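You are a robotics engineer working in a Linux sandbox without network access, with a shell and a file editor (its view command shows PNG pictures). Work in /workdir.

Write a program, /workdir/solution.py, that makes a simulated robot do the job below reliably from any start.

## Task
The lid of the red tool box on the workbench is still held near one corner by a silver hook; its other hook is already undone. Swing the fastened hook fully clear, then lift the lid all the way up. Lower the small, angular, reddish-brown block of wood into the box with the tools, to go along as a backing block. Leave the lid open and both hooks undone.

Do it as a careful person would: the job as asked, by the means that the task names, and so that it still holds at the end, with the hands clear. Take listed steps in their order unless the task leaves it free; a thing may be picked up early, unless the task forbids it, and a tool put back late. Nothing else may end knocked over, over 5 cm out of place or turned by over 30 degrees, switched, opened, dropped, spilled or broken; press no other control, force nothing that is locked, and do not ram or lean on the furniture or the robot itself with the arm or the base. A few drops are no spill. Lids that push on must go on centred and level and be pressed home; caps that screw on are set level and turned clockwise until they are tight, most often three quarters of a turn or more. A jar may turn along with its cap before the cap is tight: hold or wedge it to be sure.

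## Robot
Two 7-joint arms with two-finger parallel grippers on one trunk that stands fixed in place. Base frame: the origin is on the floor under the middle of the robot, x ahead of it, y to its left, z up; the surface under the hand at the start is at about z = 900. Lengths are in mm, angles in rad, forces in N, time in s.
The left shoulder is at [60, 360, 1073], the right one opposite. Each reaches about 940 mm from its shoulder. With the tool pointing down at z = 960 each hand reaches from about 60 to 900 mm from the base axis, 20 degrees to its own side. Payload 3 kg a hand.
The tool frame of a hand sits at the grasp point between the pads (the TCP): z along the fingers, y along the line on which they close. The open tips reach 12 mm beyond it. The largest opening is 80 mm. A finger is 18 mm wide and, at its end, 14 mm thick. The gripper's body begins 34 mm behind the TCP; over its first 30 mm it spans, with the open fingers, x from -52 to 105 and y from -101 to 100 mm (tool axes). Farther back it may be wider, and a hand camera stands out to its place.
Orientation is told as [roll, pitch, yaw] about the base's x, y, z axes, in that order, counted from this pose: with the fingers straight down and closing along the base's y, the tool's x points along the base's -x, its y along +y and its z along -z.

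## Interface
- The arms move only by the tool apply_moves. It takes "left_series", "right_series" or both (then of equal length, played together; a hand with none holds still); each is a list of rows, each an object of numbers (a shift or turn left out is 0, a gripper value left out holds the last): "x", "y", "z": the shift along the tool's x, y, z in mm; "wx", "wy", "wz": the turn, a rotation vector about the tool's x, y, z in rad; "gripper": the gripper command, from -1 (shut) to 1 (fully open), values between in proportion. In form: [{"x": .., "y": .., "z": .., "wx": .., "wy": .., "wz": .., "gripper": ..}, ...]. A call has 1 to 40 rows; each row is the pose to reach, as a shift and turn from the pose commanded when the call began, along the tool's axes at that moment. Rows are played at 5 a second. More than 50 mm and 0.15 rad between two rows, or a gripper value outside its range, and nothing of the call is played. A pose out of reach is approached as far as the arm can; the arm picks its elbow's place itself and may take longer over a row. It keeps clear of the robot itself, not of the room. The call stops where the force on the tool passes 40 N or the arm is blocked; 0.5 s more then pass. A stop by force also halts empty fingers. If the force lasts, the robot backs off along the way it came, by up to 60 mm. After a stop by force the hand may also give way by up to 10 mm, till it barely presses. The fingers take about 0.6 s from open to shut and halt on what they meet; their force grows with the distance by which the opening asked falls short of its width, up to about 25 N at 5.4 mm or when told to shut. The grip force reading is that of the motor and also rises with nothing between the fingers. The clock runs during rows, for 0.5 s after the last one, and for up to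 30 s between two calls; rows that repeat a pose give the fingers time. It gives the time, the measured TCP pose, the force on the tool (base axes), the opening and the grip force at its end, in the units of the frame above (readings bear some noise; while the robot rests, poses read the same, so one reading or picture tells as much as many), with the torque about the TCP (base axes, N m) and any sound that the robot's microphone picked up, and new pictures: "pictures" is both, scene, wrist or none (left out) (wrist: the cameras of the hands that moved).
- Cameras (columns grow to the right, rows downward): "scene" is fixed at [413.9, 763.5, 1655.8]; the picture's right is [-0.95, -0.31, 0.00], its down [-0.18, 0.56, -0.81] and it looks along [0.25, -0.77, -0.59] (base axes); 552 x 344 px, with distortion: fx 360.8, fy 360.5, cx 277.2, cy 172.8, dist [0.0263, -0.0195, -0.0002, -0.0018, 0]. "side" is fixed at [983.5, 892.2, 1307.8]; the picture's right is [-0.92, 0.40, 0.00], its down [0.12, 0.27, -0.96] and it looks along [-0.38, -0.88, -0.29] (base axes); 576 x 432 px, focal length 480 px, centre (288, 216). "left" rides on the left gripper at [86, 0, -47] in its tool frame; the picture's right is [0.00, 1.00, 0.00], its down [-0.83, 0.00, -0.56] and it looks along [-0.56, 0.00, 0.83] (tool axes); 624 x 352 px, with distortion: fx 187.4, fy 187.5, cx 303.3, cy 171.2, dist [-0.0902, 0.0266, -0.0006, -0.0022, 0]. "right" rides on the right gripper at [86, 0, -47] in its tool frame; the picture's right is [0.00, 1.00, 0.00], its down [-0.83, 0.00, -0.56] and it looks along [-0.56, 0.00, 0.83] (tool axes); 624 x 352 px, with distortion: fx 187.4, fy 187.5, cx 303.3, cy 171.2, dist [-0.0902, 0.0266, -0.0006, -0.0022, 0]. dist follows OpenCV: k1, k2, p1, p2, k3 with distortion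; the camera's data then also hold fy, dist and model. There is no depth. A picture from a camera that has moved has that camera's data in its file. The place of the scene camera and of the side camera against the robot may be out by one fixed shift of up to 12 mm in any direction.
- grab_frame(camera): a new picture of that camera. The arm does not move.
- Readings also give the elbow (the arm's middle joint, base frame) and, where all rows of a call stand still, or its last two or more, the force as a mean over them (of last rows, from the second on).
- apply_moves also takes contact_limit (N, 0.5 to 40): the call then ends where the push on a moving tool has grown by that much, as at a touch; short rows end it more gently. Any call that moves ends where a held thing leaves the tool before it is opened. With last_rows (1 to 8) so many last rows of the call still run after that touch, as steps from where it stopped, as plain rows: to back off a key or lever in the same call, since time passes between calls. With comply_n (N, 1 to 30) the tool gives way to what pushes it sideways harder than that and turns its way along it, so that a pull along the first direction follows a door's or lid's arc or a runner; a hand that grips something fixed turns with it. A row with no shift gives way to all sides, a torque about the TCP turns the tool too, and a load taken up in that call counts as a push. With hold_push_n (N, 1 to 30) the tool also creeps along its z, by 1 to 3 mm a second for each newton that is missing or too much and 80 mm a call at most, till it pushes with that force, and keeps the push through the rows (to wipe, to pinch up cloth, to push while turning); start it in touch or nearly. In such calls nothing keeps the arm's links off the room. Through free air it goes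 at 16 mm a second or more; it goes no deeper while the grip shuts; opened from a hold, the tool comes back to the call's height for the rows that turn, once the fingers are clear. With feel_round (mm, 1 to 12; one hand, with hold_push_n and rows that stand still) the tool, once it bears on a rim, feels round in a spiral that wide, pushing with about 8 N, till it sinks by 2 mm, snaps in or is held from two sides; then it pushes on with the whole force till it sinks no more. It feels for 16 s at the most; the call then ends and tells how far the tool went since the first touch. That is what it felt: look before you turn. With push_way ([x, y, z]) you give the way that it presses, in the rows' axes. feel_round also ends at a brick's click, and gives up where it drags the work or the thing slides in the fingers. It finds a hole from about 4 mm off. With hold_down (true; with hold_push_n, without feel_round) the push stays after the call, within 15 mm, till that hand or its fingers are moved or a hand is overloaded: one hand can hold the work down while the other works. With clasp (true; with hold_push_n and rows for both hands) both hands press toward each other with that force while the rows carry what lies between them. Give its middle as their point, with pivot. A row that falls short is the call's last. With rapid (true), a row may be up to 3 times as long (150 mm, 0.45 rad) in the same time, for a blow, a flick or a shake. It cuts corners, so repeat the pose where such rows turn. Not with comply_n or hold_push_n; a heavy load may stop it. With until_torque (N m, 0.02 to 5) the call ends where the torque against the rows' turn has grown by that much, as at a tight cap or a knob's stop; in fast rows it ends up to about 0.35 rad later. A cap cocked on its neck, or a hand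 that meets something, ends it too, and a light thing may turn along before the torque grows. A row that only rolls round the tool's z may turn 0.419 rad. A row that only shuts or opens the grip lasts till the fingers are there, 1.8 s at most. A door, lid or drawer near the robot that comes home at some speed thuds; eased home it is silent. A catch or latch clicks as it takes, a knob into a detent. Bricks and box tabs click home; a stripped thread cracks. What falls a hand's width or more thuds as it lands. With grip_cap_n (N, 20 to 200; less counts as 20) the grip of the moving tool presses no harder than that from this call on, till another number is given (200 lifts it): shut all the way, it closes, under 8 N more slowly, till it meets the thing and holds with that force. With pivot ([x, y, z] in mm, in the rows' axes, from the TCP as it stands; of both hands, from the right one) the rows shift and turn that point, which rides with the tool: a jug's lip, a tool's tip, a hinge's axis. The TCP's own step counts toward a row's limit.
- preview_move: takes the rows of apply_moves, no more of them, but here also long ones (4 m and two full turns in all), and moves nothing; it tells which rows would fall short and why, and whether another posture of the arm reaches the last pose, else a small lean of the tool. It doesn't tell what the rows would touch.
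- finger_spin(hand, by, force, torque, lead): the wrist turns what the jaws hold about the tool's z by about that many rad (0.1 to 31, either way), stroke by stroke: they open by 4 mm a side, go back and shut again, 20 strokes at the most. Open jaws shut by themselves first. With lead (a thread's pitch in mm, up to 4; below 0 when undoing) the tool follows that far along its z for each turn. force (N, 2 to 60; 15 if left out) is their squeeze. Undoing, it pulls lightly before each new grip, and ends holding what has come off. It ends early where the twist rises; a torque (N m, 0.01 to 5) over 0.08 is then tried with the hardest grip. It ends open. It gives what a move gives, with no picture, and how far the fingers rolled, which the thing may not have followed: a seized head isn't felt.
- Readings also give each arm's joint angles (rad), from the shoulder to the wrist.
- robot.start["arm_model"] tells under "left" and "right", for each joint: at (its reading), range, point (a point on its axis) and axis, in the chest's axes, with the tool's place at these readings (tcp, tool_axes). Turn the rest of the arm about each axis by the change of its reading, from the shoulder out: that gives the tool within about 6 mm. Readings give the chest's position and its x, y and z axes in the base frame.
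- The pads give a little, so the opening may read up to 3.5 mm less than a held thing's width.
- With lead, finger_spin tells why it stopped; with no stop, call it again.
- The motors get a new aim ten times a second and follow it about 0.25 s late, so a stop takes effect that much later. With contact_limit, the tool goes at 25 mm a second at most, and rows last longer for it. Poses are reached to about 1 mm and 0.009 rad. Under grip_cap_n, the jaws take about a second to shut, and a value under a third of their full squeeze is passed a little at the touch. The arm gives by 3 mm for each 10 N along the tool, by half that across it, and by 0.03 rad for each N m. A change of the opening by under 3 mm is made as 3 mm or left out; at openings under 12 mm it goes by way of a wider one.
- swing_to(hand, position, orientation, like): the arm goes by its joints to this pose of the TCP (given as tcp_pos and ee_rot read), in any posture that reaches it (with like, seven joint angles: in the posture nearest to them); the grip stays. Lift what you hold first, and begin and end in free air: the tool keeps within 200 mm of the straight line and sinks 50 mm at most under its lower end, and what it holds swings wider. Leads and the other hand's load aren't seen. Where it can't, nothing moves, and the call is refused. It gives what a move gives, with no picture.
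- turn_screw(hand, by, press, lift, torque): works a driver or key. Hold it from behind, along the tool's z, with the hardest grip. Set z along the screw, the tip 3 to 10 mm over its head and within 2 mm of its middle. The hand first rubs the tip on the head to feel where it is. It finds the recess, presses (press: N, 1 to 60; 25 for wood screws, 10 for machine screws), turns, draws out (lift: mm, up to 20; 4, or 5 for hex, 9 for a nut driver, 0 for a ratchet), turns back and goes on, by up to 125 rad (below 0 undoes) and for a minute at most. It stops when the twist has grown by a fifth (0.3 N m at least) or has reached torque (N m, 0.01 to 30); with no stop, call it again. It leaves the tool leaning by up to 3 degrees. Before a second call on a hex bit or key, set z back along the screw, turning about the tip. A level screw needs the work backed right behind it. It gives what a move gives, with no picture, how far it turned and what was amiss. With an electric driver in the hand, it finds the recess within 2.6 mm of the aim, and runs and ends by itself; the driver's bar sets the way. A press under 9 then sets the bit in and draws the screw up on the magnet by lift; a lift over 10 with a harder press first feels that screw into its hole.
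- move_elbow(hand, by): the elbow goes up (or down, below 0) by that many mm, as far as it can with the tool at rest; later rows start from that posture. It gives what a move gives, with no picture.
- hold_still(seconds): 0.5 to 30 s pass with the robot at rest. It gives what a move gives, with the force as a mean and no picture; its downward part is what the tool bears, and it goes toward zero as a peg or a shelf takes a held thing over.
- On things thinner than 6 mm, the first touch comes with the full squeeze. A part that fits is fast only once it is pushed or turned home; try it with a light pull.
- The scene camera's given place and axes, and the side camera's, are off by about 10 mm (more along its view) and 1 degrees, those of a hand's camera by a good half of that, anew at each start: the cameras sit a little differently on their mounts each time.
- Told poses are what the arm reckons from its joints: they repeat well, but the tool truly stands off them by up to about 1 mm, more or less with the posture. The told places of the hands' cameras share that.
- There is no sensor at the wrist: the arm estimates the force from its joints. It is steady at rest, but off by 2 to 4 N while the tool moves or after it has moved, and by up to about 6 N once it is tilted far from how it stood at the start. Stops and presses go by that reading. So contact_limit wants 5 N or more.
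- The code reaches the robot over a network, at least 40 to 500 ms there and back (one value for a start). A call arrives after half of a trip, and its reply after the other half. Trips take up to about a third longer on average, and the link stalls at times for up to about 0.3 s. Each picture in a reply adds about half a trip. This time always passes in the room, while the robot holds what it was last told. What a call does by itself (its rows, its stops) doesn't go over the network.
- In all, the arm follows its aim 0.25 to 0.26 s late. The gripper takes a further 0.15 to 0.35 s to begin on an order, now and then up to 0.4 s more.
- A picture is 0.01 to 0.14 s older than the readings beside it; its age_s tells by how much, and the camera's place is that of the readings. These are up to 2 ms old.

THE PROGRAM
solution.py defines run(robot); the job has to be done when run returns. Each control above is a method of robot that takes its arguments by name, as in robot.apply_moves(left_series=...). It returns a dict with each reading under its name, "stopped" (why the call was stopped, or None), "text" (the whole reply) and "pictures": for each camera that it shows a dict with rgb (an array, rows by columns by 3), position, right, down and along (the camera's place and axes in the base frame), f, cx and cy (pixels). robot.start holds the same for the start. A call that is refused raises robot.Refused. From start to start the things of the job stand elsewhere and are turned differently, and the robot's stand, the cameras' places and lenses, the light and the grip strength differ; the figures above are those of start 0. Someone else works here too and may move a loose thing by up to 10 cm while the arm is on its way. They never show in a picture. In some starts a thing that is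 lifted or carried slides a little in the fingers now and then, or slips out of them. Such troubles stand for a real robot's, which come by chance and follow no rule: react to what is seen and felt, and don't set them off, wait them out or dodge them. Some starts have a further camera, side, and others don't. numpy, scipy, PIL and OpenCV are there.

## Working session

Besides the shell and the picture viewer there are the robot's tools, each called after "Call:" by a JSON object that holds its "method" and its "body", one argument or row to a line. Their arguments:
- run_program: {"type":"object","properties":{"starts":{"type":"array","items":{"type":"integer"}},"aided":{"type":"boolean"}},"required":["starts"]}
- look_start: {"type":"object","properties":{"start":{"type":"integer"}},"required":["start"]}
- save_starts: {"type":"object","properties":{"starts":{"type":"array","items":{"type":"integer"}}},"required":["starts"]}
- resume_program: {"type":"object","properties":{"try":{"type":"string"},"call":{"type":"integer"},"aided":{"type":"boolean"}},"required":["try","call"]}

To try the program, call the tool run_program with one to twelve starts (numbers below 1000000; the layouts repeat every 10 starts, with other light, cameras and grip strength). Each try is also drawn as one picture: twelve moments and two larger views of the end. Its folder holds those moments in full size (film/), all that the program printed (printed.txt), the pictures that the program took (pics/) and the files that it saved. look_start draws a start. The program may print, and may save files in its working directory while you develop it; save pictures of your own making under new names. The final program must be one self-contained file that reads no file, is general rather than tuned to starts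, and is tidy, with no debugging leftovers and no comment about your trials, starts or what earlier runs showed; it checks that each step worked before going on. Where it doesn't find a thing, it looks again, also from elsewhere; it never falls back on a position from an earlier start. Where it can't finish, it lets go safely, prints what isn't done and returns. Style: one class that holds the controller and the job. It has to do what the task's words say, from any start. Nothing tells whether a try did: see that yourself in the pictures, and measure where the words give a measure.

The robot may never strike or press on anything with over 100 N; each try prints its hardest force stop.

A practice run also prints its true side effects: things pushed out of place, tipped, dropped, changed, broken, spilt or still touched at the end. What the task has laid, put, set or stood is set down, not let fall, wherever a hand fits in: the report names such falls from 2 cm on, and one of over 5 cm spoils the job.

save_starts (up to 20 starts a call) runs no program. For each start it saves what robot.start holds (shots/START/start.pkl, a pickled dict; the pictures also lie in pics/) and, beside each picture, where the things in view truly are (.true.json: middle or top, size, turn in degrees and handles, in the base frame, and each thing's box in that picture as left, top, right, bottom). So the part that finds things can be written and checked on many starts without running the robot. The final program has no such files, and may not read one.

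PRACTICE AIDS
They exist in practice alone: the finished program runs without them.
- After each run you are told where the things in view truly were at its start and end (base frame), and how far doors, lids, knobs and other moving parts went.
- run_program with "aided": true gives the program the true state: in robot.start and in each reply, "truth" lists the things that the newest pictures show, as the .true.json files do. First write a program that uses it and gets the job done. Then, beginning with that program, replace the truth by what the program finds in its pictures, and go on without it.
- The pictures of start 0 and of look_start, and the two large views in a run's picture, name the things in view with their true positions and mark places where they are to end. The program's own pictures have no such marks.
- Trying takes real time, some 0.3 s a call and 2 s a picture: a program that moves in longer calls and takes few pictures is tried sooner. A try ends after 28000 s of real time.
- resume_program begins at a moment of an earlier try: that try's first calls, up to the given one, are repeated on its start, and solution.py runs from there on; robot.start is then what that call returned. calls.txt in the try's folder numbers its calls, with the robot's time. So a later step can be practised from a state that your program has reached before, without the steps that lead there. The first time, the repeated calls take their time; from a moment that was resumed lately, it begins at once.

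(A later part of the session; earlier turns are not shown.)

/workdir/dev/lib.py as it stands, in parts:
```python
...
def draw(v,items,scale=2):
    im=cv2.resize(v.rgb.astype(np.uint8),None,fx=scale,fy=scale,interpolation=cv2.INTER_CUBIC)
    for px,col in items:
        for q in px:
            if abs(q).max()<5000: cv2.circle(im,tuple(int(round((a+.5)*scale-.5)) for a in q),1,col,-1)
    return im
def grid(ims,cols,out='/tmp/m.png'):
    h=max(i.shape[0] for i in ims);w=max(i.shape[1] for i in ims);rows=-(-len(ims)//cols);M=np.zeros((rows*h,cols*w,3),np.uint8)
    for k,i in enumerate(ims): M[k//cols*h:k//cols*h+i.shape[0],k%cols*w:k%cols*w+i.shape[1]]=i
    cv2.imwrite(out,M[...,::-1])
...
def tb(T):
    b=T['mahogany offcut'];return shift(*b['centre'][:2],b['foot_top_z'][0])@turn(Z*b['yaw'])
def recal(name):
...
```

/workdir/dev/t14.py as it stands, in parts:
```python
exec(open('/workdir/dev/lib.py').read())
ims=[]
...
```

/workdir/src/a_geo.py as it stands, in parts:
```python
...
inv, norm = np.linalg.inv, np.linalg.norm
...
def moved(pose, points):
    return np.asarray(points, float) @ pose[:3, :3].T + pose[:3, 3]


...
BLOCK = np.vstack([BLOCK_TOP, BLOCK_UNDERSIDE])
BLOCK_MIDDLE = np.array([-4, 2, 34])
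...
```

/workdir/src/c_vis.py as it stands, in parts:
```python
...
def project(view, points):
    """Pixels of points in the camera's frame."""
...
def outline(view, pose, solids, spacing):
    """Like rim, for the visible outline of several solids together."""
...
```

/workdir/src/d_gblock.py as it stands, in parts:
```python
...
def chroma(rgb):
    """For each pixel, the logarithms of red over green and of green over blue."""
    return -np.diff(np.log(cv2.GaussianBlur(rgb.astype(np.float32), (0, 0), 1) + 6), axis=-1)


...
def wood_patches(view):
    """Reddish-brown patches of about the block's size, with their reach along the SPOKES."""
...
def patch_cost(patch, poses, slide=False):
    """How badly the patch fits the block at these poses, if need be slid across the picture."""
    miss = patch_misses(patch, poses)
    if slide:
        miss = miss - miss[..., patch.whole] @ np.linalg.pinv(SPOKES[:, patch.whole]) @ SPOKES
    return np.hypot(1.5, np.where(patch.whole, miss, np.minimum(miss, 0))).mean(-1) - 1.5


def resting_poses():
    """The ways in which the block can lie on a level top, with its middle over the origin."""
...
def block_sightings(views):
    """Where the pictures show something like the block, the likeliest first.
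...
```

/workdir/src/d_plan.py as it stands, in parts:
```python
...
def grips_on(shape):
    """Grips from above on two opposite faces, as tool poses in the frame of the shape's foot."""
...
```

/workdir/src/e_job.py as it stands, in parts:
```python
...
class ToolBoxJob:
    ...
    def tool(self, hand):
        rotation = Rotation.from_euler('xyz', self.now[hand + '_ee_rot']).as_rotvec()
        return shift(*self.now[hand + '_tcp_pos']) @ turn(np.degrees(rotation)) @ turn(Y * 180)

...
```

Call:
{"method": "run_program", "body": {
  "starts": [30,31,32,33,34,35,36,37,38,39],
  "aided": true
}}

```text
start 30: the program ran to its end; ended at 411 s after 182 calls; force stops 0; side effects: none; picture: runs/012_start30/film.png
truly, at the start (base frame, mm): right tool box hook middle [501.0, -145.0, 1007.0], turned to 0.0 degrees (shut 0.0, open 80.0); red tool box lid middle [659.0, -159.0, 1049.0], turned to -0.0 degrees (shut 0.0, open 105.0); mahogany offcut middle [882.0, 373.0, 933.0], turned -180.0 degrees; red tool box middle [659.0, -160.0, 957.0], turned -47.0 degrees; left tool box hook middle [637.0, -17.0, 988.0], turned to 80.0 degrees (shut 0.0, open 80.0)
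truly, at the end (base frame, mm): right tool box hook middle [492.0, -154.0, 988.0], turned to 80.0 degrees (shut 0.0, open 80.0); red tool box lid middle [780.0, -290.0, 1118.0], turned to 105.0 degrees (shut 0.0, open 105.0); mahogany offcut middle [750.0, -74.0, 934.0], turned -142.0 degrees; red tool box middle [659.0, -161.0, 957.0], turned -47.0 degrees
truly, parts that move: right tool box hook turns from 0 (shut) to 80 (open) degrees: 0 at the start, 0 to 80 on the way, 80 at the end; red tool box lid turns from 0 (shut) to 105 (open) degrees: -0 at the start, -0 to 105 on the way, 105 at the end; left tool box hook turns from 0 (shut) to 80 (open) degrees: 80 at the start, 80 to 80 on the way, 80 at the end; outer handscrew handle turns from 0 (shut) to 360 (open) degrees: -0 at the start, -0 to -0 on the way, -0 at the end; blue bar clamp pad slides from 0 (shut) to 25 (open) mm: -0 at the start, -0 to -0 on the way, -0 at the end; handscrew jaw turns from -12 (shut) to 38 (open) degrees: -0 at the start, -0 to -0 on the way, -0 at the end; inner handscrew handle turns from 0 (shut) to 360 (open) degrees: -0 at the start, -0 to -0 on the way, 0 at the end; blue bar clamp jaw slides from 0 (shut) to 420 (open) mm: 0 at the start, 0 to 0 on the way, 0 at the end
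Done: both hooks are undone, the lid is open and the block is in the box.

start 31: the program ran to its end; ended at 181 s after 91 calls; force stops 0; side effects: none; picture: runs/012_start31/film.png
truly, at the start (base frame, mm): right tool box hook middle [455.0, -81.0, 1007.0], turned to 0.0 degrees (shut 0.0, open 80.0); red tool box lid middle [612.0, -65.0, 1049.0], turned to -0.0 degrees (shut 0.0, open 105.0); mahogany offcut middle [834.0, 302.0, 933.0], turned -115.0 degrees; red tool box middle [612.0, -65.0, 957.0], turned -36.0 degrees; left tool box hook middle [564.0, 71.0, 988.0], turned to 80.0 degrees (shut 0.0, open 80.0)
truly, at the end (base frame, mm): right tool box hook middle [447.0, -91.0, 988.0], turned to 80.0 degrees (shut 0.0, open 80.0); red tool box lid middle [756.0, -168.0, 1118.0], turned to 105.0 degrees (shut 0.0, open 105.0); mahogany offcut middle [685.0, 38.0, 934.0], turned -131.0 degrees; red tool box middle [612.0, -65.0, 957.0], turned -36.0 degrees
truly, parts that move: right tool box hook turns from 0 (shut) to 80 (open) degrees: 0 at the start, 0 to 80 on the way, 80 at the end; red tool box lid turns from 0 (shut) to 105 (open) degrees: -0 at the start, -0 to 105 on the way, 105 at the end; left tool box hook turns from 0 (shut) to 80 (open) degrees: 80 at the start, 80 to 80 on the way, 80 at the end; blue bar clamp pad slides from 0 (shut) to 25 (open) mm: -0 at the start, -0 to -0 on the way, -0 at the end; outer handscrew handle turns from 0 (shut) to 360 (open) degrees: -0 at the start, -0 to -0 on the way, -0 at the end; inner handscrew handle turns from 0 (shut) to 360 (open) degrees: -0 at the start, -0 to -0 on the way, 0 at the end; handscrew jaw turns from -12 (shut) to 38 (open) degrees: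 -0 at the start, -0 to -0 on the way, -0 at the end; blue bar clamp jaw slides from 0 (shut) to 420 (open) mm: 0 at the start, 0 to 0 on the way, 0 at the end
Done: both hooks are undone, the lid is open and the block is in the box.

start 32: the program ran to its end; ended at 183 s after 91 calls; force stops 0; side effects: none; picture: runs/012_start32/film.png
truly, at the start (base frame, mm): right tool box hook middle [351.0, 22.0, 1007.0], turned to 0.0 degrees (shut 0.0, open 80.0); red tool box lid middle [501.0, -26.0, 1049.0], turned to -0.0 degrees (shut 0.0, open 105.0); mahogany offcut middle [834.0, 386.0, 933.0], turned -114.0 degrees; red tool box middle [501.0, -26.0, 957.0], turned -59.0 degrees; left tool box hook middle [511.0, 118.0, 988.0], turned to 80.0 degrees (shut 0.0, open 80.0); fret spacing card middle [776.0, 212.0, 902.0], turned 163.0 degrees
truly, at the end (base frame, mm): right tool box hook middle [339.0, 15.0, 988.0], turned to 80.0 degrees (shut 0.0, open 80.0); red tool box lid middle [591.0, -179.0, 1118.0], turned to 105.0 degrees (shut 0.0, open 105.0); mahogany offcut middle [608.0, 40.0, 934.0], turned -154.0 degrees; red tool box middle [501.0, -27.0, 957.0], turned -59.0 degrees
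truly, parts that move: right tool box hook turns from 0 (shut) to 80 (open) degrees: 0 at the start, 0 to 80 on the way, 80 at the end; red tool box lid turns from 0 (shut) to 105 (open) degrees: -0 at the start, -0 to 105 on the way, 105 at the end; left tool box hook turns from 0 (shut) to 80 (open) degrees: 80 at the start, 80 to 80 on the way, 80 at the end; blue bar clamp pad slides from 0 (shut) to 25 (open) mm: -0 at the start, -0 to -0 on the way, -0 at the end; outer handscrew handle turns from 0 (shut) to 360 (open) degrees: -0 at the start, -0 to -0 on the way, -0 at the end; blue bar clamp jaw slides from 0 (shut) to 420 (open) mm: 0 at the start, 0 to 0 on the way, 0 at the end; blue bar clamp handle turns from 0 (shut) to 360 (open) degrees: -0 at the start, -0 to -0 on the way, -0 at the end; handscrew jaw turns from -12 (shut) to 38 (open) degrees: -0 at the start, -0 to -0 on the way, -0 at the end
Done: both hooks are undone, the lid is open and the block is in the box.

start 33: the program ran to its end; ended at 243 s after 118 calls; force stops 0; side effects: none; picture: runs/012_start33/film.png
truly, at the start (base frame, mm): right tool box hook middle [554.0, -73.0, 1007.0], turned to 0.0 degrees (shut 0.0, open 80.0); red tool box lid middle [682.0, -166.0, 1049.0], turned to -0.0 degrees (shut 0.0, open 105.0); mahogany offcut middle [850.0, 255.0, 933.0], turned -149.0 degrees; red tool box middle [682.0, -166.0, 957.0], turned -77.0 degrees; left tool box hook middle [737.0, -32.0, 988.0], turned to 80.0 degrees (shut 0.0, open 80.0)
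truly, at the end (base frame, mm): right tool box hook middle [541.0, -77.0, 988.0], turned to 80.0 degrees (shut 0.0, open 80.0); red tool box lid middle [720.0, -340.0, 1118.0], turned to 105.0 degrees (shut 0.0, open 105.0); mahogany offcut middle [802.0, -138.0, 934.0], turned -171.0 degrees; red tool box middle [682.0, -168.0, 957.0], turned -77.0 degrees
truly, parts that move: right tool box hook turns from 0 (shut) to 80 (open) degrees: 0 at the start, 0 to 80 on the way, 80 at the end; red tool box lid turns from 0 (shut) to 105 (open) degrees: -0 at the start, -0 to 105 on the way, 105 at the end; left tool box hook turns from 0 (shut) to 80 (open) degrees: 80 at the start, 80 to 80 on the way, 80 at the end; outer handscrew handle turns from 0 (shut) to 360 (open) degrees: -0 at the start, -0 to -0 on the way, -0 at the end; handscrew jaw turns from -12 (shut) to 38 (open) degrees: -0 at the start, -0 to -0 on the way, -0 at the end; inner handscrew handle turns from 0 (shut) to 360 (open) degrees: -0 at the start, -0 to -0 on the way, 0 at the end; blue bar clamp pad slides from 0 (shut) to 25 (open) mm: -0 at the start, -0 to -0 on the way, -0 at the end; blue bar clamp jaw slides from 0 (shut) to 420 (open) mm: 0 at the start, 0 to 0 on the way, 0 at the end
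Done: both hooks are undone, the lid is open and the block is in the box.

start 34: the program ran to its end; ended at 288 s after 127 calls; force stops 0; side effects: none; picture: runs/012_start34/film.png
truly, at the start (base frame, mm): right tool box hook middle [544.0, -219.0, 1007.0], turned to 0.0 degrees (shut 0.0, open 80.0); red tool box lid middle [699.0, -251.0, 1049.0], turned to -0.0 degrees (shut 0.0, open 105.0); mahogany offcut middle [835.0, 295.0, 933.0], turned -43.0 degrees; red tool box middle [699.0, -251.0, 957.0], turned -53.0 degrees; left tool box hook middle [693.0, -106.0, 988.0], turned to 80.0 degrees (shut 0.0, open 80.0)
truly, at the end (base frame, mm): right tool box hook middle [534.0, -227.0, 988.0], turned to 80.0 degrees (shut 0.0, open 80.0); red tool box lid middle [805.0, -394.0, 1118.0], turned to 105.0 degrees (shut 0.0, open 105.0); mahogany offcut middle [797.0, -178.0, 934.0], turned -143.0 degrees; red tool box middle [699.0, -252.0, 957.0], turned -53.0 degrees
truly, parts that move: right tool box hook turns from 0 (shut) to 80 (open) degrees: 0 at the start, 0 to 80 on the way, 80 at the end; red tool box lid turns from 0 (shut) to 105 (open) degrees: -0 at the start, -0 to 105 on the way, 105 at the end; left tool box hook turns from 0 (shut) to 80 (open) degrees: 80 at the start, 80 to 80 on the way, 80 at the end; outer handscrew handle turns from 0 (shut) to 360 (open) degrees: -0 at the start, -0 to -0 on the way, -0 at the end; handscrew jaw turns from -12 (shut) to 38 (open) degrees: -0 at the start, -0 to -0 on the way, -0 at the end; inner handscrew handle turns from 0 (shut) to 360 (open) degrees: -0 at the start, -0 to -0 on the way, 0 at the end; blue bar clamp pad slides from 0 (shut) to 25 (open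) mm: -0 at the start, -0 to -0 on the way, -0 at the end; blue bar clamp handle turns from 0 (shut) to 360 (open) degrees: -0 at the start, -0 to -0 on the way, -0 at the end
Done: both hooks are undone, the lid is open and the block is in the box.

start 35: the program ran to its end; ended at 173 s after 79 calls; force stops 0; side effects: none; picture: runs/012_start35/film.png
truly, at the start (base frame, mm): right tool box hook middle [567.0, -108.0, 1007.0], turned to 0.0 degrees (shut 0.0, open 80.0); red tool box lid middle [715.0, -166.0, 1049.0], turned to -0.0 degrees (shut 0.0, open 105.0); mahogany offcut middle [917.0, 320.0, 933.0], turned -150.0 degrees; red tool box middle [715.0, -166.0, 957.0], turned -63.0 degrees
truly, at the end (base frame, mm): right tool box hook middle [555.0, -115.0, 988.0], turned to 80.0 degrees (shut 0.0, open 80.0); red tool box lid middle [795.0, -325.0, 1118.0], turned to 105.0 degrees (shut 0.0, open 105.0); mahogany offcut middle [847.0, 324.0, 930.0], turned -152.0 degrees; red tool box middle [714.0, -167.0, 957.0], turned -63.0 degrees
truly, parts that move: right tool box hook turns from 0 (shut) to 80 (open) degrees: 0 at the start, 0 to 80 on the way, 80 at the end; red tool box lid turns from 0 (shut) to 105 (open) degrees: -0 at the start, -0 to 105 on the way, 105 at the end; left tool box hook turns from 0 (shut) to 80 (open) degrees: 80 at the start, 80 to 80 on the way, 80 at the end; outer handscrew handle turns from 0 (shut) to 360 (open) degrees: -0 at the start, -0 to -0 on the way, -0 at the end; handscrew jaw turns from -12 (shut) to 38 (open) degrees: -0 at the start, -0 to -0 on the way, -0 at the end; inner handscrew handle turns from 0 (shut) to 360 (open) degrees: -0 at the start, -0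 to -0 on the way, 0 at the end; blue bar clamp pad slides from 0 (shut) to 25 (open) mm: -0 at the start, -0 to -0 on the way, -0 at the end; blue bar clamp handle turns from 0 (shut) to 360 (open) degrees: -0 at the start, -0 to -0 on the way, -0 at the end
Not done: lowering the block into the box (no hand can take the block from where it lies).

start 36: the program ran to its end; ended at 273 s after 127 calls; force stops 0; side effects: none; picture: runs/012_start36/film.png
truly, at the start (base frame, mm): right tool box hook middle [556.0, -137.0, 1007.0], turned to 0.0 degrees (shut 0.0, open 80.0); red tool box lid middle [713.0, -125.0, 1049.0], turned to -0.0 degrees (shut 0.0, open 105.0); mahogany offcut middle [857.0, 371.0, 933.0], turned -137.0 degrees; red tool box middle [713.0, -125.0, 957.0], turned -37.0 degrees; left tool box hook middle [668.0, 12.0, 988.0], turned to 80.0 degrees (shut 0.0, open 80.0)
truly, at the end (base frame, mm): right tool box hook middle [548.0, -148.0, 988.0], turned to 80.0 degrees (shut 0.0, open 80.0); red tool box lid middle [855.0, -232.0, 1118.0], turned to 105.0 degrees (shut 0.0, open 105.0); mahogany offcut middle [787.0, -27.0, 934.0], turned -128.0 degrees; red tool box middle [713.0, -125.0, 957.0], turned -37.0 degrees
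truly, parts that move: right tool box hook turns from 0 (shut) to 80 (open) degrees: 0 at the start, 0 to 80 on the way, 80 at the end; red tool box lid turns from 0 (shut) to 105 (open) degrees: -0 at the start, -0 to 105 on the way, 105 at the end; left tool box hook turns from 0 (shut) to 80 (open) degrees: 80 at the start, 80 to 80 on the way, 80 at the end; outer handscrew handle turns from 0 (shut) to 360 (open) degrees: -0 at the start, -0 to -0 on the way, -0 at the end; handscrew jaw turns from -12 (shut) to 38 (open) degrees: -0 at the start, -0 to -0 on the way, -0 at the end; inner handscrew handle turns from 0 (shut) to 360 (open) degrees: -0 at the start, -0 to -0 on the way, 0 at the end; blue bar clamp pad slides from 0 (shut) to 25 (open) mm: -0 at the start, -0 to -0 on the way, -0 at the end; blue bar clamp handle turns from 0 (shut) to 360 (open) degrees: -0 at the start, -0 to -0 on the way, -0 at the end
Done: both hooks are undone, the lid is open and the block is in the box.

start 37: the program ran to its end; ended at 230 s after 115 calls; force stops 0; side effects: none; picture: runs/012_start37/film.png
truly, at the start (base frame, mm): right tool box hook middle [451.0, -213.0, 1007.0], turned to 0.0 degrees (shut 0.0, open 80.0); red tool box lid middle [606.0, -241.0, 1049.0], turned to -0.0 degrees (shut 0.0, open 105.0); mahogany offcut middle [847.0, 267.0, 933.0], turned -180.0 degrees; red tool box middle [607.0, -242.0, 957.0], turned -52.0 degrees; left tool box hook middle [598.0, -97.0, 988.0], turned to 80.0 degrees (shut 0.0, open 80.0)
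truly, at the end (base frame, mm): right tool box hook middle [440.0, -222.0, 988.0], turned to 80.0 degrees (shut 0.0, open 80.0); red tool box lid middle [715.0, -382.0, 1118.0], turned to 105.0 degrees (shut 0.0, open 105.0); mahogany offcut middle [704.0, -166.0, 934.0], turned -146.0 degrees; red tool box middle [606.0, -243.0, 957.0], turned -52.0 degrees
truly, parts that move: right tool box hook turns from 0 (shut) to 80 (open) degrees: 0 at the start, 0 to 80 on the way, 80 at the end; red tool box lid turns from 0 (shut) to 105 (open) degrees: -0 at the start, -0 to 105 on the way, 105 at the end; left tool box hook turns from 0 (shut) to 80 (open) degrees: 80 at the start, 80 to 80 on the way, 80 at the end; outer handscrew handle turns from 0 (shut) to 360 (open) degrees: -0 at the start, -0 to -0 on the way, -0 at the end; blue bar clamp pad slides from 0 (shut) to 25 (open) mm: -0 at the start, -0 to -0 on the way, -0 at the end; handscrew jaw turns from -12 (shut) to 38 (open) degrees: -0 at the start, -0 to -0 on the way, -0 at the end; inner handscrew handle turns from 0 (shut) to 360 (open) degrees: -0 at the start, -0 to -0 on the way, 0 at the end; blue bar clamp jaw slides from 0 (shut) to 420 (open) mm: 0 at the start, 0 to 0 on the way, 0 at the end
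Done: both hooks are undone, the lid is open and the block is in the box.

start 38: the program ran to its end; ended at 185 s after 92 calls; force stops 0; side effects: none; picture: runs/012_start38/film.png
truly, at the start (base frame, mm): right tool box hook middle [537.0, -20.0, 1007.0], turned to 0.0 degrees (shut 0.0, open 80.0); red tool box lid middle [681.0, -87.0, 1049.0], turned to -0.0 degrees (shut 0.0, open 105.0); mahogany offcut middle [918.0, 338.0, 933.0], turned -180.0 degrees; red tool box middle [681.0, -87.0, 957.0], turned -66.0 degrees; left tool box hook middle [709.0, 55.0, 988.0], turned to 80.0 degrees (shut 0.0, open 80.0)
truly, at the end (base frame, mm): right tool box hook middle [526.0, -25.0, 988.0], turned to 80.0 degrees (shut 0.0, open 80.0); red tool box lid middle [752.0, -249.0, 1118.0], turned to 105.0 degrees (shut 0.0, open 105.0); mahogany offcut middle [560.0, -140.0, 936.0], turned 15.0 degrees; red tool box middle [681.0, -87.0, 957.0], turned -66.0 degrees
truly, parts that move: right tool box hook turns from 0 (shut) to 80 (open) degrees: 0 at the start, 0 to 80 on the way, 80 at the end; red tool box lid turns from 0 (shut) to 105 (open) degrees: -0 at the start, -0 to 105 on the way, 105 at the end; left tool box hook turns from 0 (shut) to 80 (open) degrees: 80 at the start, 80 to 80 on the way, 80 at the end; outer handscrew handle turns from 0 (shut) to 360 (open) degrees: -0 at the start, -0 to -0 on the way, -0 at the end; inner handscrew handle turns from 0 (shut) to 360 (open) degrees: -0 at the start, -0 to -0 on the way, 0 at the end; handscrew jaw turns from -12 (shut) to 38 (open) degrees: -0 at the start, -0 to -0 on the way, -0 at the end; blue bar clamp pad slides from 0 (shut) to 25 (open) mm: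 -0 at the start, -0 to -0 on the way, -0 at the end; blue bar clamp jaw slides from 0 (shut) to 420 (open) mm: 0 at the start, 0 to 0 on the way, 0 at the end
Done: both hooks are undone, the lid is open and the block is in the box.

start 39: the program ran to its end; ended at 199 s after 92 calls; force stops 0; side effects: none; picture: runs/012_start39/film.png
truly, at the start (base frame, mm): right tool box hook middle [322.0, -108.0, 1007.0], turned to 0.0 degrees (shut 0.0, open 80.0); red tool box lid middle [480.0, -113.0, 1049.0], turned to -0.0 degrees (shut 0.0, open 105.0); mahogany offcut middle [811.0, 309.0, 933.0], turned 62.0 degrees; red tool box middle [480.0, -114.0, 957.0], turned -43.0 degrees; left tool box hook middle [450.0, 28.0, 988.0], turned to 80.0 degrees (shut 0.0, open 80.0); fret spacing card middle [741.0, 106.0, 902.0], turned 163.0 degrees
truly, at the end (base frame, mm): right tool box hook middle [313.0, -118.0, 988.0], turned to 80.0 degrees (shut 0.0, open 80.0); red tool box lid middle [609.0, -235.0, 1118.0], turned to 105.0 degrees (shut 0.0, open 105.0); mahogany offcut middle [565.0, -24.0, 934.0], turned -136.0 degrees; red tool box middle [480.0, -114.0, 957.0], turned -43.0 degrees
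truly, parts that move: right tool box hook turns from 0 (shut) to 80 (open) degrees: 0 at the start, 0 to 80 on the way, 80 at the end; red tool box lid turns from 0 (shut) to 105 (open) degrees: -0 at the start, -0 to 105 on the way, 105 at the end; left tool box hook turns from 0 (shut) to 80 (open) degrees: 80 at the start, 80 to 80 on the way, 80 at the end; blue bar clamp pad slides from 0 (shut) to 25 (open) mm: -0 at the start, -0 to -0 on the way, -0 at the end; blue bar clamp jaw slides from 0 (shut) to 420 (open) mm: 0 at the start, 0 to 0 on the way, 0 at the end; blue bar clamp handle turns from 0 (shut) to 360 (open) degrees: -0 at the start, -0 to -0 on the way, -0 at the end; grey bar clamp handle turns from 0 (shut) to 360 (open) degrees: 0 at the start, 0 to 0 on the way, 0 at the end; grey bar clamp pad slides from 0 (shut) to 25 (open) mm: 0 at the start, 0 to 0 on the way, 0 at the end
Done: both hooks are undone, the lid is open and the block is in the box.
```

```bash
cd /workdir/runs; for s in 35 30; do echo == $s; grep -E '^<' 012_start$s/trace.txt | grep -vE 'box_stands|fit_box|touch|feel_front|survey|find_box|map_tools|free_spots|find_block' | cut -c1-220; grep -h "left the tool" 012_start$s/trace.txt | cut -c1-250; done; tail -22 012_start35/trace.txt | cut -c1-220
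```

```text
== 35
< undo_hook (0.2s) [77.4 76.3] 0 [80.0, -0.0, 80.0]
< measure_lid (0.2s) [77.4 76.3] 105 [80.0, 105.0, 80.0] -> True
< open_lid (0.7s) [77.4 76.3] 105 [80.0, 105.0, 80.0]
< examine (1.0s) at [916.3 317.  934. ] [ 917.2  319.4  900.1    0.1   -0.  -149.8] inbox [-341.   401.8    1.1] err [ 0.1  0.6 -1.9  0.   0.   0.2] tilt 0
< plan (11.5s) left cost 7.86 w 53.1 pitch 20 target(box) [-244.3   61.     0.     0.1   -0.  -166.8]
< follow_block [ 916.7  319.9  901.5    0.3   -0.3 -150.2] inbox [-341.6  401.6    2.5] err [ 0.3 -0.  -0.5  0.3  0.2 -0.2] tilt 0
< follow_block [ 916.7  320.1  901.3    0.5   -0.5 -150.2] inbox [-341.9  401.7    2.2] err [ 0.2 -0.3 -0.7  0.4  0.3 -0.2] tilt 0
< pick (0.5s)  -> True
< deliver (0.0s) [657.4  78.6 899.1  -0.    0.1 130.2] inbox [-244.3   61.     0. ] err [282.6 127.7  25.1   0.1   0.  -77.8] tilt 50 -> False
< examine (1.7s) at [ 906.9  322.1 1040.2] [ 867.4  333.9  908.    63.3   16.  -140. ] inbox [-376.5  364.     9. ] err [-22.6   0.9  34.   -0.2  48.7   0.1] tilt 50
 [70] 154.8 left n=8 p[ 906.7  320.4 1052.2] F[1.4 1.3 0.5] op 38.0 q[ 0.2  0.9 -0.4  0.9  0.3  1.  -0.1] stopped in row 8 (left hand): the held thing left the tool; the commanded pose is now the 
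== 30
< undo_hook (0.3s) [77.1 76. ] 0 [80.0, -0.0, 80.0]
< measure_lid (0.2s) [77.1 76. ] 105 [80.0, 105.0, 80.0] -> True
< open_lid (0.5s) [77.1 76. ] 105 [80.0, 105.0, 80.0]
< examine (1.3s) at [882.3 368.4 934. ] [882.6 373.5 900.3  -0.    0.1 179.5] inbox [-236.5  527.6    1.9] err [-0.6 -0.5 -1.7  0.1  0.  -0.5] tilt 0
< plan (9.6s) left cost 5.92 w 53.0 pitch 15 target(box) [-224.2  201.5    0.     0.1   -0.1 -173.5]
< follow_block [883.  374.  902.   -0.2   0.5 179.1] inbox [-236.7  528.2    3.5] err [-1.  -1.  -0.   0.3  0.1 -0.9] tilt 0
< follow_block None truth [ 849.  295.  902.   -0.   -0. -177.] tilt 0
< pick (0.5s)  -> False
< examine (1.2s) at [886.6 371.5 934.3] [ 849.3  295.   901.5    0.1    0.1 -177.8] inbox [-201.9  449.6    3.1] err [-0.3  0.  -0.5 -0.   0.1 -0.8] tilt 0
< plan (12.2s) left cost 6.68 w 53.0 pitch 5 target(box) [-224.2  201.4    0.     0.1    0.1 -170.8]
< follow_block [ 849.2  295.9  902.     0.1   -0.2 -177.4] inbox [-202.6  450.2    3.6] err [-0.2 -0.9  0.   0.1  0.  -0.4] tilt 0
< follow_block [ 849.4  296.1  901.8    0.2   -0.5 -177.8] inbox [-202.7  450.5    3.4] err [-0.5 -1.1 -0.2  0.3  0.1 -0.8] tilt 0
< pick (0.5s)  -> True
< deliver (0.0s) [652.6 141.8 898.4  -0.1  -0.  142.2] inbox [-224.2  201.4    0. ] err [203.2 139.   -3.6  -0.    0.1 -42.8] tilt 0 -> False
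< examine (1.3s) at [853.3 295.2 996.3] [ 843.6  298.1  900.9    0.    -0.1 -175.4] inbox [-208.1  447.6    2.5] err [-0.6 -0.1 -1.1  0.1  0.  -0.4] tilt 0
< plan (11.0s) left cost 7.57 w 53.0 pitch 5 target(box) [-223.7  202.5    0.    -0.     0.1  171.6]
< follow_block [ 843.3  298.9  902.3    0.1   -0.4 -175.7] inbox [-208.9  448.     3.8] err [-0.4 -0.9  0.3  0.3  0.  -0.7] tilt 0
< follow_block [ 843.5  299.4  901.7    0.2   -0.7 -176. ] inbox [-209.1  448.4    3.3] err [-0.6 -1.4 -0.3  0.5  0.1 -1. ] tilt 0
< pick (0.5s)  -> True
< held err (tool axes) [-1.2  0.3 -0. ] {'name': 'mahogany offcut', 'centre': [654.0, 142.0, 1036.0], 'size': [95.0, 57.0, 61.0], 'yaw': 126.0, 'tilt': 1, 'foot_top_z': [1005.0, 1067.0]}
< deliver (0.3s) [653.9 142.1 898.5   0.    0.1 124.6] inbox [-223.7  202.5    0. ] err [ 1.  -0.6 -1.5  0.1  0.  -1.4] tilt 0 -> True
< examine (1.1s) at [ 655.   137.3 1058.1] None truth [654. 141. 900.   0.   0. 126.] tilt 0
< examine (1.2s) at [656.  129.6 934. ] None truth [654. 141. 900.   0.   0. 126.] tilt 0
< examine (0.5s) at [ 886.1 -136.9  934. ] None truth [654. 141. 900.   0.   0. 126.] tilt 0
< examine (1.2s) at [657.3 127.9 934. ] [654.3 141.2 897.6  -0.    0.  124.9] inbox [-222.7  202.2   -0.8] err [-0.  -0.4 -2.4  0.   0.  -1.1] tilt 0
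< plan (9.0s) right cost 1.37 w 53.6 pitch 15 target(box) [ -0.3 124.8   4.    0.    0.  -95.1]
< follow_block [654.6 141.3 899.2  -0.2  -0.  125. ] inbox [-222.6  202.4    0.8] err [-0.1 -0.6 -0.8 -0.1  0.2 -1. ] tilt 0
< follow_block [654.5 141.  899.1  -0.4  -0.  124.5] inbox [-222.4  202.2    0.7] err [-0.3 -0.4 -0.9 -0.2  0.3 -1.5] tilt 0
< pick (0.4s)  -> True
< deliver (0.0s) [ 749.6  -74.1  902.4    0.    -0.  -142. ] inbox [ -0.3 124.8   4. ] err [-228.5   42.4    2.4   -0.     0.    94. ] tilt 0 -> False
< examine (1.1s) at [656.  136.4 997.2] [656.7 139.5 897.7   0.    0.1 123.8] inbox [-219.9  202.8   -0.8] err [ 0.6 -0.  -2.3  0.1  0.  -0.2] tilt 0
< plan (7.5s) right cost 1.48 w 53.6 pitch 15 target(box) [ -0.2 124.9   4.    0.1  -0.  -96.2]
< follow_block [656.7 139.4 899.4  -0.2   0.1 123.3] inbox [-219.7  202.7    0.9] err [ 0.5 -0.  -0.6 -0.   0.2 -0.7] tilt 0
< follow_block [657.  139.3 899.1  -0.3   0.1 123. ] inbox [-219.5  202.8    0.7] err [ 0.3 -0.2 -0.9 -0.   0.3 -1. ] tilt 0
< pick (0.4s)  -> True
< held err (tool axes) [-0.1 -0.1 -1. ] {'name': 'mahogany offcut', 'centre': [749.0, -75.0, 1076.0], 'size': [95.0, 57.0, 61.0], 'yaw': -143.0, 'tilt': 0, 'foot_top_z': [1046.0, 1107.0]}
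< deliver (0.3s) [ 749.7  -74.1  902.5    0.1   -0.1 -143.1] inbox [ -0.2 124.9   4. ] err [ 0.3 -0.1 -1.5  0.1  0.  -1.1] tilt 0 -> True
< examine (1.0s) at [ 753.8  -73.1 1058. ] [ 750.5  -73.   902.     0.    -0.1 -142.7] inbox [ -0.5 126.2   3.6] err [-1.  -0.5 -2.   0.1 -0.  -0.7] tilt 0
< measure_lid (0.2s) [72.9 74.7] 105 [80.0, 105.0, 80.0] -> True
< inspect (0.3s) [72.9 74.7] 105 [80.0, 105.0, 80.0] -> True
 [80] 179.9 left n=8 p[ 852.6  293.8 1008.3] F[ 0.5  0.9 -0.9] op 6.1 q[ 0.2  0.9 -0.2  0.9  0.2  1.3 -0.4] stopped in row 5 (left hand): the held thing left the tool; the commanded pose is now the 
 [143] 321.3 right n=11 p[ 656.8  137.1 1009.2] F[ 0.1 -1.1 -1.5] op 30.0 q[-1.9 -1.3  1.7  0.8  1.1  1.6  1.3] stopped in row 5 (right hand): the held thing left the tool; the commanded pose is now the
< box_stands (0.0s) [('left', 0.0)] -> True
 [66] 147.3 left n=14 p[919.1 318.5 993.3] F[0.4 1.1 0.5] op 79.9 q[ 0.2  1.  -0.3  0.8  0.3  1.  -0. ]
< follow_block [ 916.7  320.1  901.3    0.5   -0.5 -150.2] inbox [-341.9  401.7    2.2] err [ 0.2 -0.3 -0.7  0.4  0.3 -0.2] tilt 0
< box_stands (0.0s) [('left', 0.0)] -> True
 [68] 150.7 left n=10 p[920.7 319.3 946.5] F[2.6 0.4 0.4] op 79.9 q[ 0.2  1.1 -0.3  0.8  0.3  0.9 -0. ]
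 [69] 152.8 left n=1 p[921.  319.8 946.9] F[1.3 0.1 0.5] op 53.5 q[ 0.2  1.1 -0.3  0.8  0.3  0.9 -0. ]
< pick (0.5s)  -> True
> deliver
 [70] 154.8 left n=8 p[ 906.7  320.4 1052.2] F[1.4 1.3 0.5] op 38.0 q[ 0.2  0.9 -0.4  0.9  0.3  1.  -0.1] stopped in row 8 (left hand): the held thing left the tool; the commanded pose is now the 
< deliver (0.0s) [657.4  78.6 899.1  -0.    0.1 130.2] inbox [-244.3   61.     0. ] err [282.6 127.7  25.1   0.1   0.  -77.8] tilt 50 -> False
 [71] 156.6 left n=1 p[ 906.7  320.3 1051.9] F[1.  1.7 0.6] op 79.5 q[ 0.2  0.9 -0.4  0.9  0.3  1.  -0.1]
 [72] 157.9 left n=3 p[ 904.8  320.6 1069.6] F[0.  0.1 0.2] op 79.5 q[ 0.2  0.9 -0.4  0.8  0.3  1.1 -0.1]
< box_stands (0.1s) [('scene', 0.0), ('side', 0.0)] -> True
> find_block
> examine
 [75] 161.9 left n=12 p[ 815.5  351.5 1111.6] F[ 1.   1.6 -0.4] op 79.5 q[ 0.1  0.7 -0.2  1.   0.2  1.4 -0.7]
 [77] 165.8 left n=14 p[ 813.4  301.1 1111. ] F[ 2.   2.5 -1.4] op 79.5 q[ 0.3  0.7 -0.4  1.   0.2  1.4  0.6]
< examine (1.7s) at [ 906.9  322.1 1040.2] [ 867.4  333.9  908.    63.3   16.  -140. ] inbox [-376.5  364.     9. ] err [-22.6   0.9  34.   -0.2  48.7   0.1] tilt 50
< find_block (1.7s) 
> plan
Not done: lowering the block into the box (no hand can take the block from where it lies).
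 [79] 173.1 left n=21 p[ 328.6  358.5 1330.7] F[ 2.   1.6 -0.8] op 79.5 q[ 0.5 -0.8 -0.3  2.1 -0.2  1.9  0.3]
```

View /workdir/runs/012_start35/film.png

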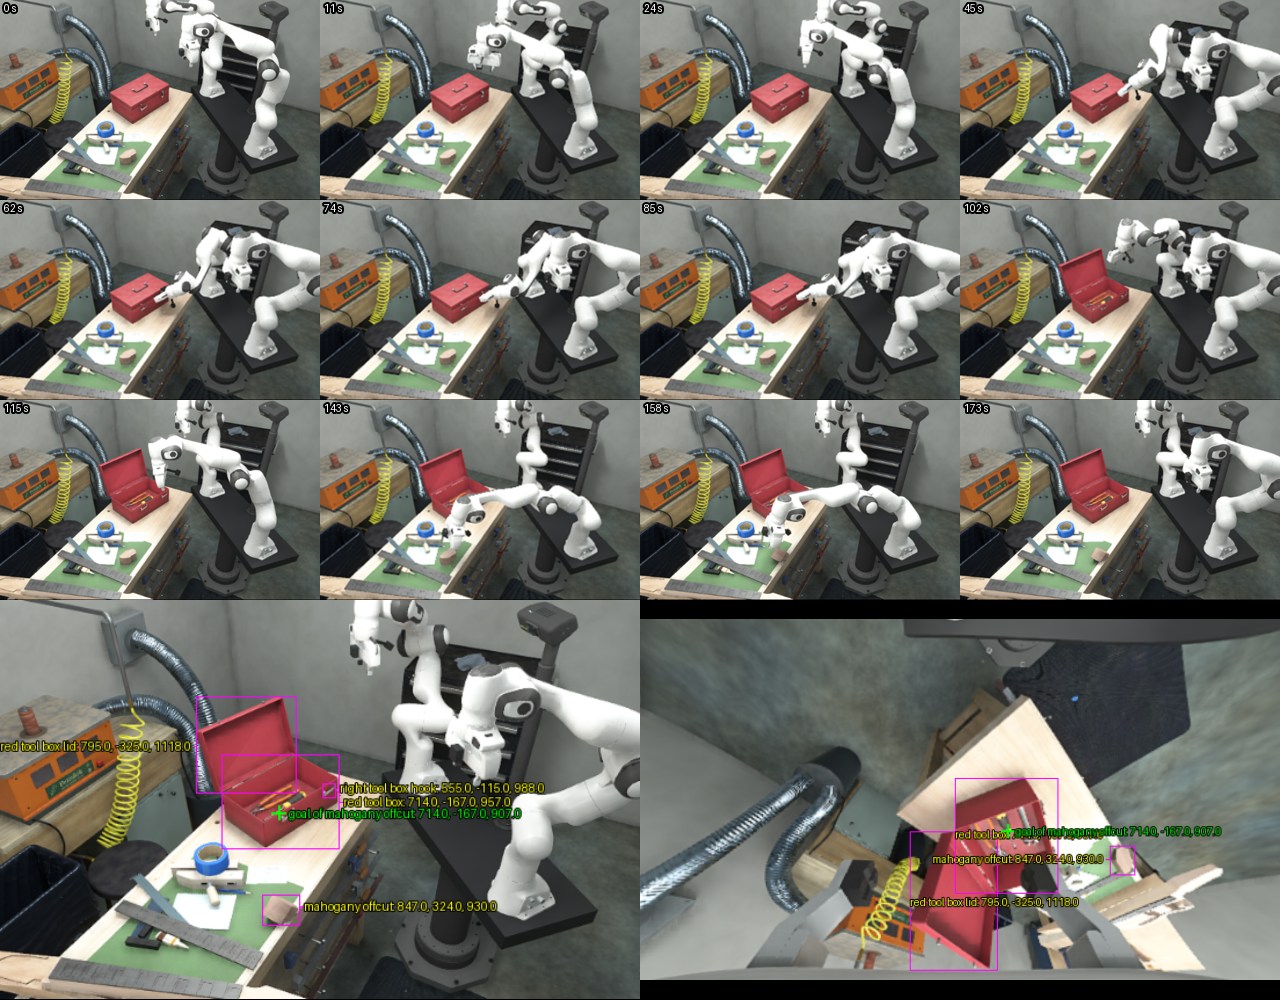

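```bash
cd /workdir; cat > dev/t15.py <<'E'
exec(open('/workdir/dev/lib.py').read())
for P in resting_poses():
    shape=moved(P,BLOCK);g=grips_on(shape)
    print('down',(inv(P)[:3,:3]@-Z),'h %.0f'%shape[:,2].max(),'n',len(g),sorted({(round(x.cost,1),x.heading,round(x.width)) for x in g if abs(x.tool[2,2]+1)<1e-6})[:8])
log=recal('012_start30');ims=[]
E=[l for l in log if l['stage']=='examine']
for a,b in list(zip(E[::2],E[1::2]))[3:7]:
    T=tb(a['truth'])
    for l in a,b:
        v=l['v'];ps=wood_patches(v);near=[p for p in ps if norm((p.point-moved(T,BLOCK_MIDDLE))[:2])<40]
        print(l['n'],len(ps),len(near),sorted(round(float(patch_cost(p,T)),1) for p in near)[:4],v.grey)
        ims.append(draw(v,[],1))
    S=block_sightings([a['v'],b['v']]);print([(s.point,round(s.merit,2),len(s.groups)) for s in S])
grid(ims[:2]+ims[2:4]+ims[6:8],2)
E
python3 dev/t15.py; grep -E '^<' runs/012_start38/trace.txt | grep -E 'plan|deliver|examine|touch' | cut -c1-200
```

```text
down [-0.49 -0.87 -0.  ] h 56 n 223 [(0.0, 150, 61), (0.0, 330, 61), (0.1, 155, 61), (0.1, 335, 61), (0.2, 145, 61), (0.2, 325, 61), (0.5, 160, 62), (0.5, 340, 62)]
down [-0.11  0.99 -0.  ] h 59 n 228 [(0.0, 5, 61), (0.0, 185, 61), (0.1, 10, 61), (0.1, 190, 61), (0.2, 0, 61), (0.2, 180, 61), (0.4, 15, 62), (0.4, 195, 62)]
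down [0. 0. 1.] h 61 n 341 [(0.1, 25, 53), (0.1, 30, 53), (0.1, 205, 53), (0.1, 210, 53), (0.2, 0, 53), (0.2, 180, 53), (0.4, 175, 54), (0.4, 355, 54)]
down [-0.06 -1.    0.  ] h 55 n 224 [(0.0, 175, 61), (0.0, 355, 61), (0.1, 0, 61), (0.1, 180, 61), (0.2, 170, 61), (0.2, 350, 61), (0.4, 5, 62), (0.4, 185, 62)]
down [0.42 0.91 0.  ] h 54 n 232 [(0.0, 155, 61), (0.0, 335, 61), (0.1, 150, 61), (0.1, 160, 61), (0.1, 330, 61), (0.1, 340, 61), (0.5, 165, 62), (0.5, 345, 62)]
down [ 0.75  0.   -0.66] h 82 n 0 []
down [ 0.  0. -1.] h 61 n 285 [(0.1, 150, 53), (0.1, 155, 53), (0.1, 330, 53), (0.1, 335, 53), (0.2, 0, 53), (0.2, 180, 53), (0.4, 5, 54), (0.4, 185, 54)]
down [ 0.78 -0.63 -0.  ] h 95 n 270 [(0.0, 50, 61), (0.0, 230, 61), (0.1, 55, 61), (0.1, 235, 61), (0.2, 45, 61), (0.2, 225, 61), (0.6, 60, 62), (0.6, 240, 62)]
111 16 3 [7.6, 10.1, 10.6] [-0.05  0.  ]
113 10 8 [8.4, 8.8, 9.3, 11.3] [-0.05  0.  ]
[(array([626.22, 125.97, 934.  ]), np.float64(0.51), 2), (array([336.65, -91.03, 934.  ]), np.float64(0.35), 1)]
119 16 5 [6.0, 8.2, 10.3, 10.8] [-0.05  0.  ]
121 11 7 [2.4, 2.7, 3.4, 8.0] [-0.05  0.  ]
[(array([649.28, 139.03, 934.  ]), np.float64(0.75), 2)]
124 15 0 [] [-0.04  0.01]
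126 40 5 [3.6, 7.1, 7.6, 10.8] [-0.04  0.01]
[(array([1590.25,  684.04,  934.  ]), np.float64(0.83), 1), (array([1908.23, -606.25,  934.  ]), np.float64(0.57), 1), (array([1950.92,  832.49,  934.  ]), np.float64(0.52), 1), (array([1261.16,  773.52,  934.  ]), np.float64(0.39), 1), (array([646.77, 112.96, 934.  ]), np.float64(0.37), 1)]
133 11 5 [0.8, 1.2, 2.1, 9.1] [-0.05  0.  ]
135 15 8 [2.2, 3.0, 8.3, 8.5] [-0.05  0.  ]
[(array([655.12, 138.31, 934.  ]), np.float64(1.0), 2)]
< touch (0.0s) past 0.5
< touch (0.0s) past 0.1
< examine (1.1s) at [934.6 326.  934. ] [917.2 339.4 903.2  -0.1   0.  179.8] inbox [-295.8  387.4    3.1] err [ 0.8 -1.4  1.2  0.   0.1 -0.2] tilt 0
< plan (10.8s) left cost 9.21 w 55.1 pitch 20 target(box) [  -1.6 -132.3    4.    -0.     0.1   74.8]
< touch (0.0s) past -4.0
< deliver (0.4s) [ 560.4 -139.5  904.1    0.     0.1    8.6] inbox [  -1.6 -132.3    4. ] err [ 0.6  0.4  1.1  0.   0.1 -6.4] tilt 2 -> True
< examine (1.3s) at [ 555.4 -137.5 1057.6] [ 560.9 -141.3  905.3    0.1    0.    15.4] inbox [   0.3 -132.7    5.2] err [ 0.5 -1.5  2.3  0.1 -0.   0.4] tilt 2
```

View /tmp/m.png

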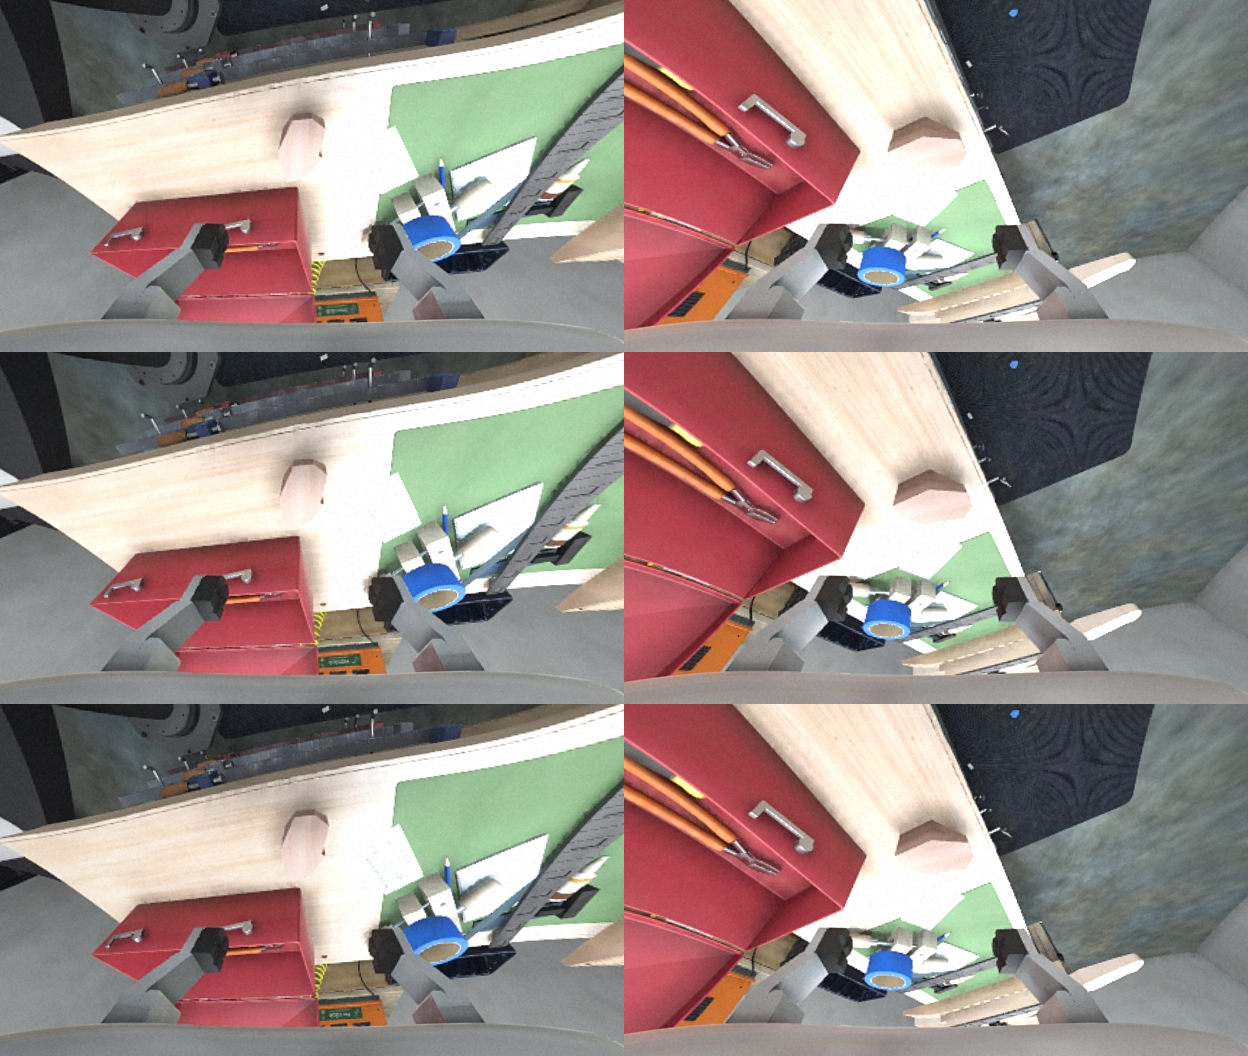

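```bash
cd /workdir; cat > dev/t16.py <<'E'
exec(open('/workdir/dev/lib.py').read())
log=recal('012_start30');ims=[]
for l in log:
    if l['n'] in (111,113,135):
        v=l['v'];T=tb(l['truth']);c=project(v,moved(inv(v.pose),moved(T,BLOCK_MIDDLE))).astype(int)
        w,y=np.moveaxis(chroma(v.rgb)-v.grey,-1,0)
        sl=np.s_[max(c[1]-55,0):c[1]+55,c[0]-55:c[0]+55]
        o=outline(v,T,[BLOCK],4)[1]-(sl[1].start,sl[0].start)
        for im in [v.rgb,(w-.3*y)*1200,(w-.9*y)*1200+30,y*1200+128]:
            im=np.clip(im[sl],0,255).astype(np.uint8)
            if im.ndim==2: im=cv2.applyColorMap(im,cv2.COLORMAP_TURBO)[...,::-1]
            ims.append(draw(SimpleNamespace(rgb=im),[(o,(0,0,0))],3))
        print(v.rgb[c[1],c[0]-50:c[0]+50:10].astype(int).tolist())
grid(ims,4)
E
python3 dev/t16.py
```

```text
[[255, 253, 238], [253, 250, 230], [249, 229, 211], [202, 180, 167], [255, 230, 220], [254, 238, 232], [254, 229, 216], [253, 232, 222], [255, 255, 248], [255, 254, 254]]
[[252, 253, 252], [252, 252, 246], [175, 142, 129], [247, 221, 210], [252, 235, 225], [252, 230, 219], [255, 236, 226], [255, 240, 230], [255, 247, 238], [243, 234, 229]]
[[255, 254, 247], [255, 253, 241], [175, 143, 131], [241, 210, 200], [255, 228, 217], [246, 217, 209], [248, 222, 214], [255, 231, 222], [255, 238, 229], [255, 244, 237]]
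```

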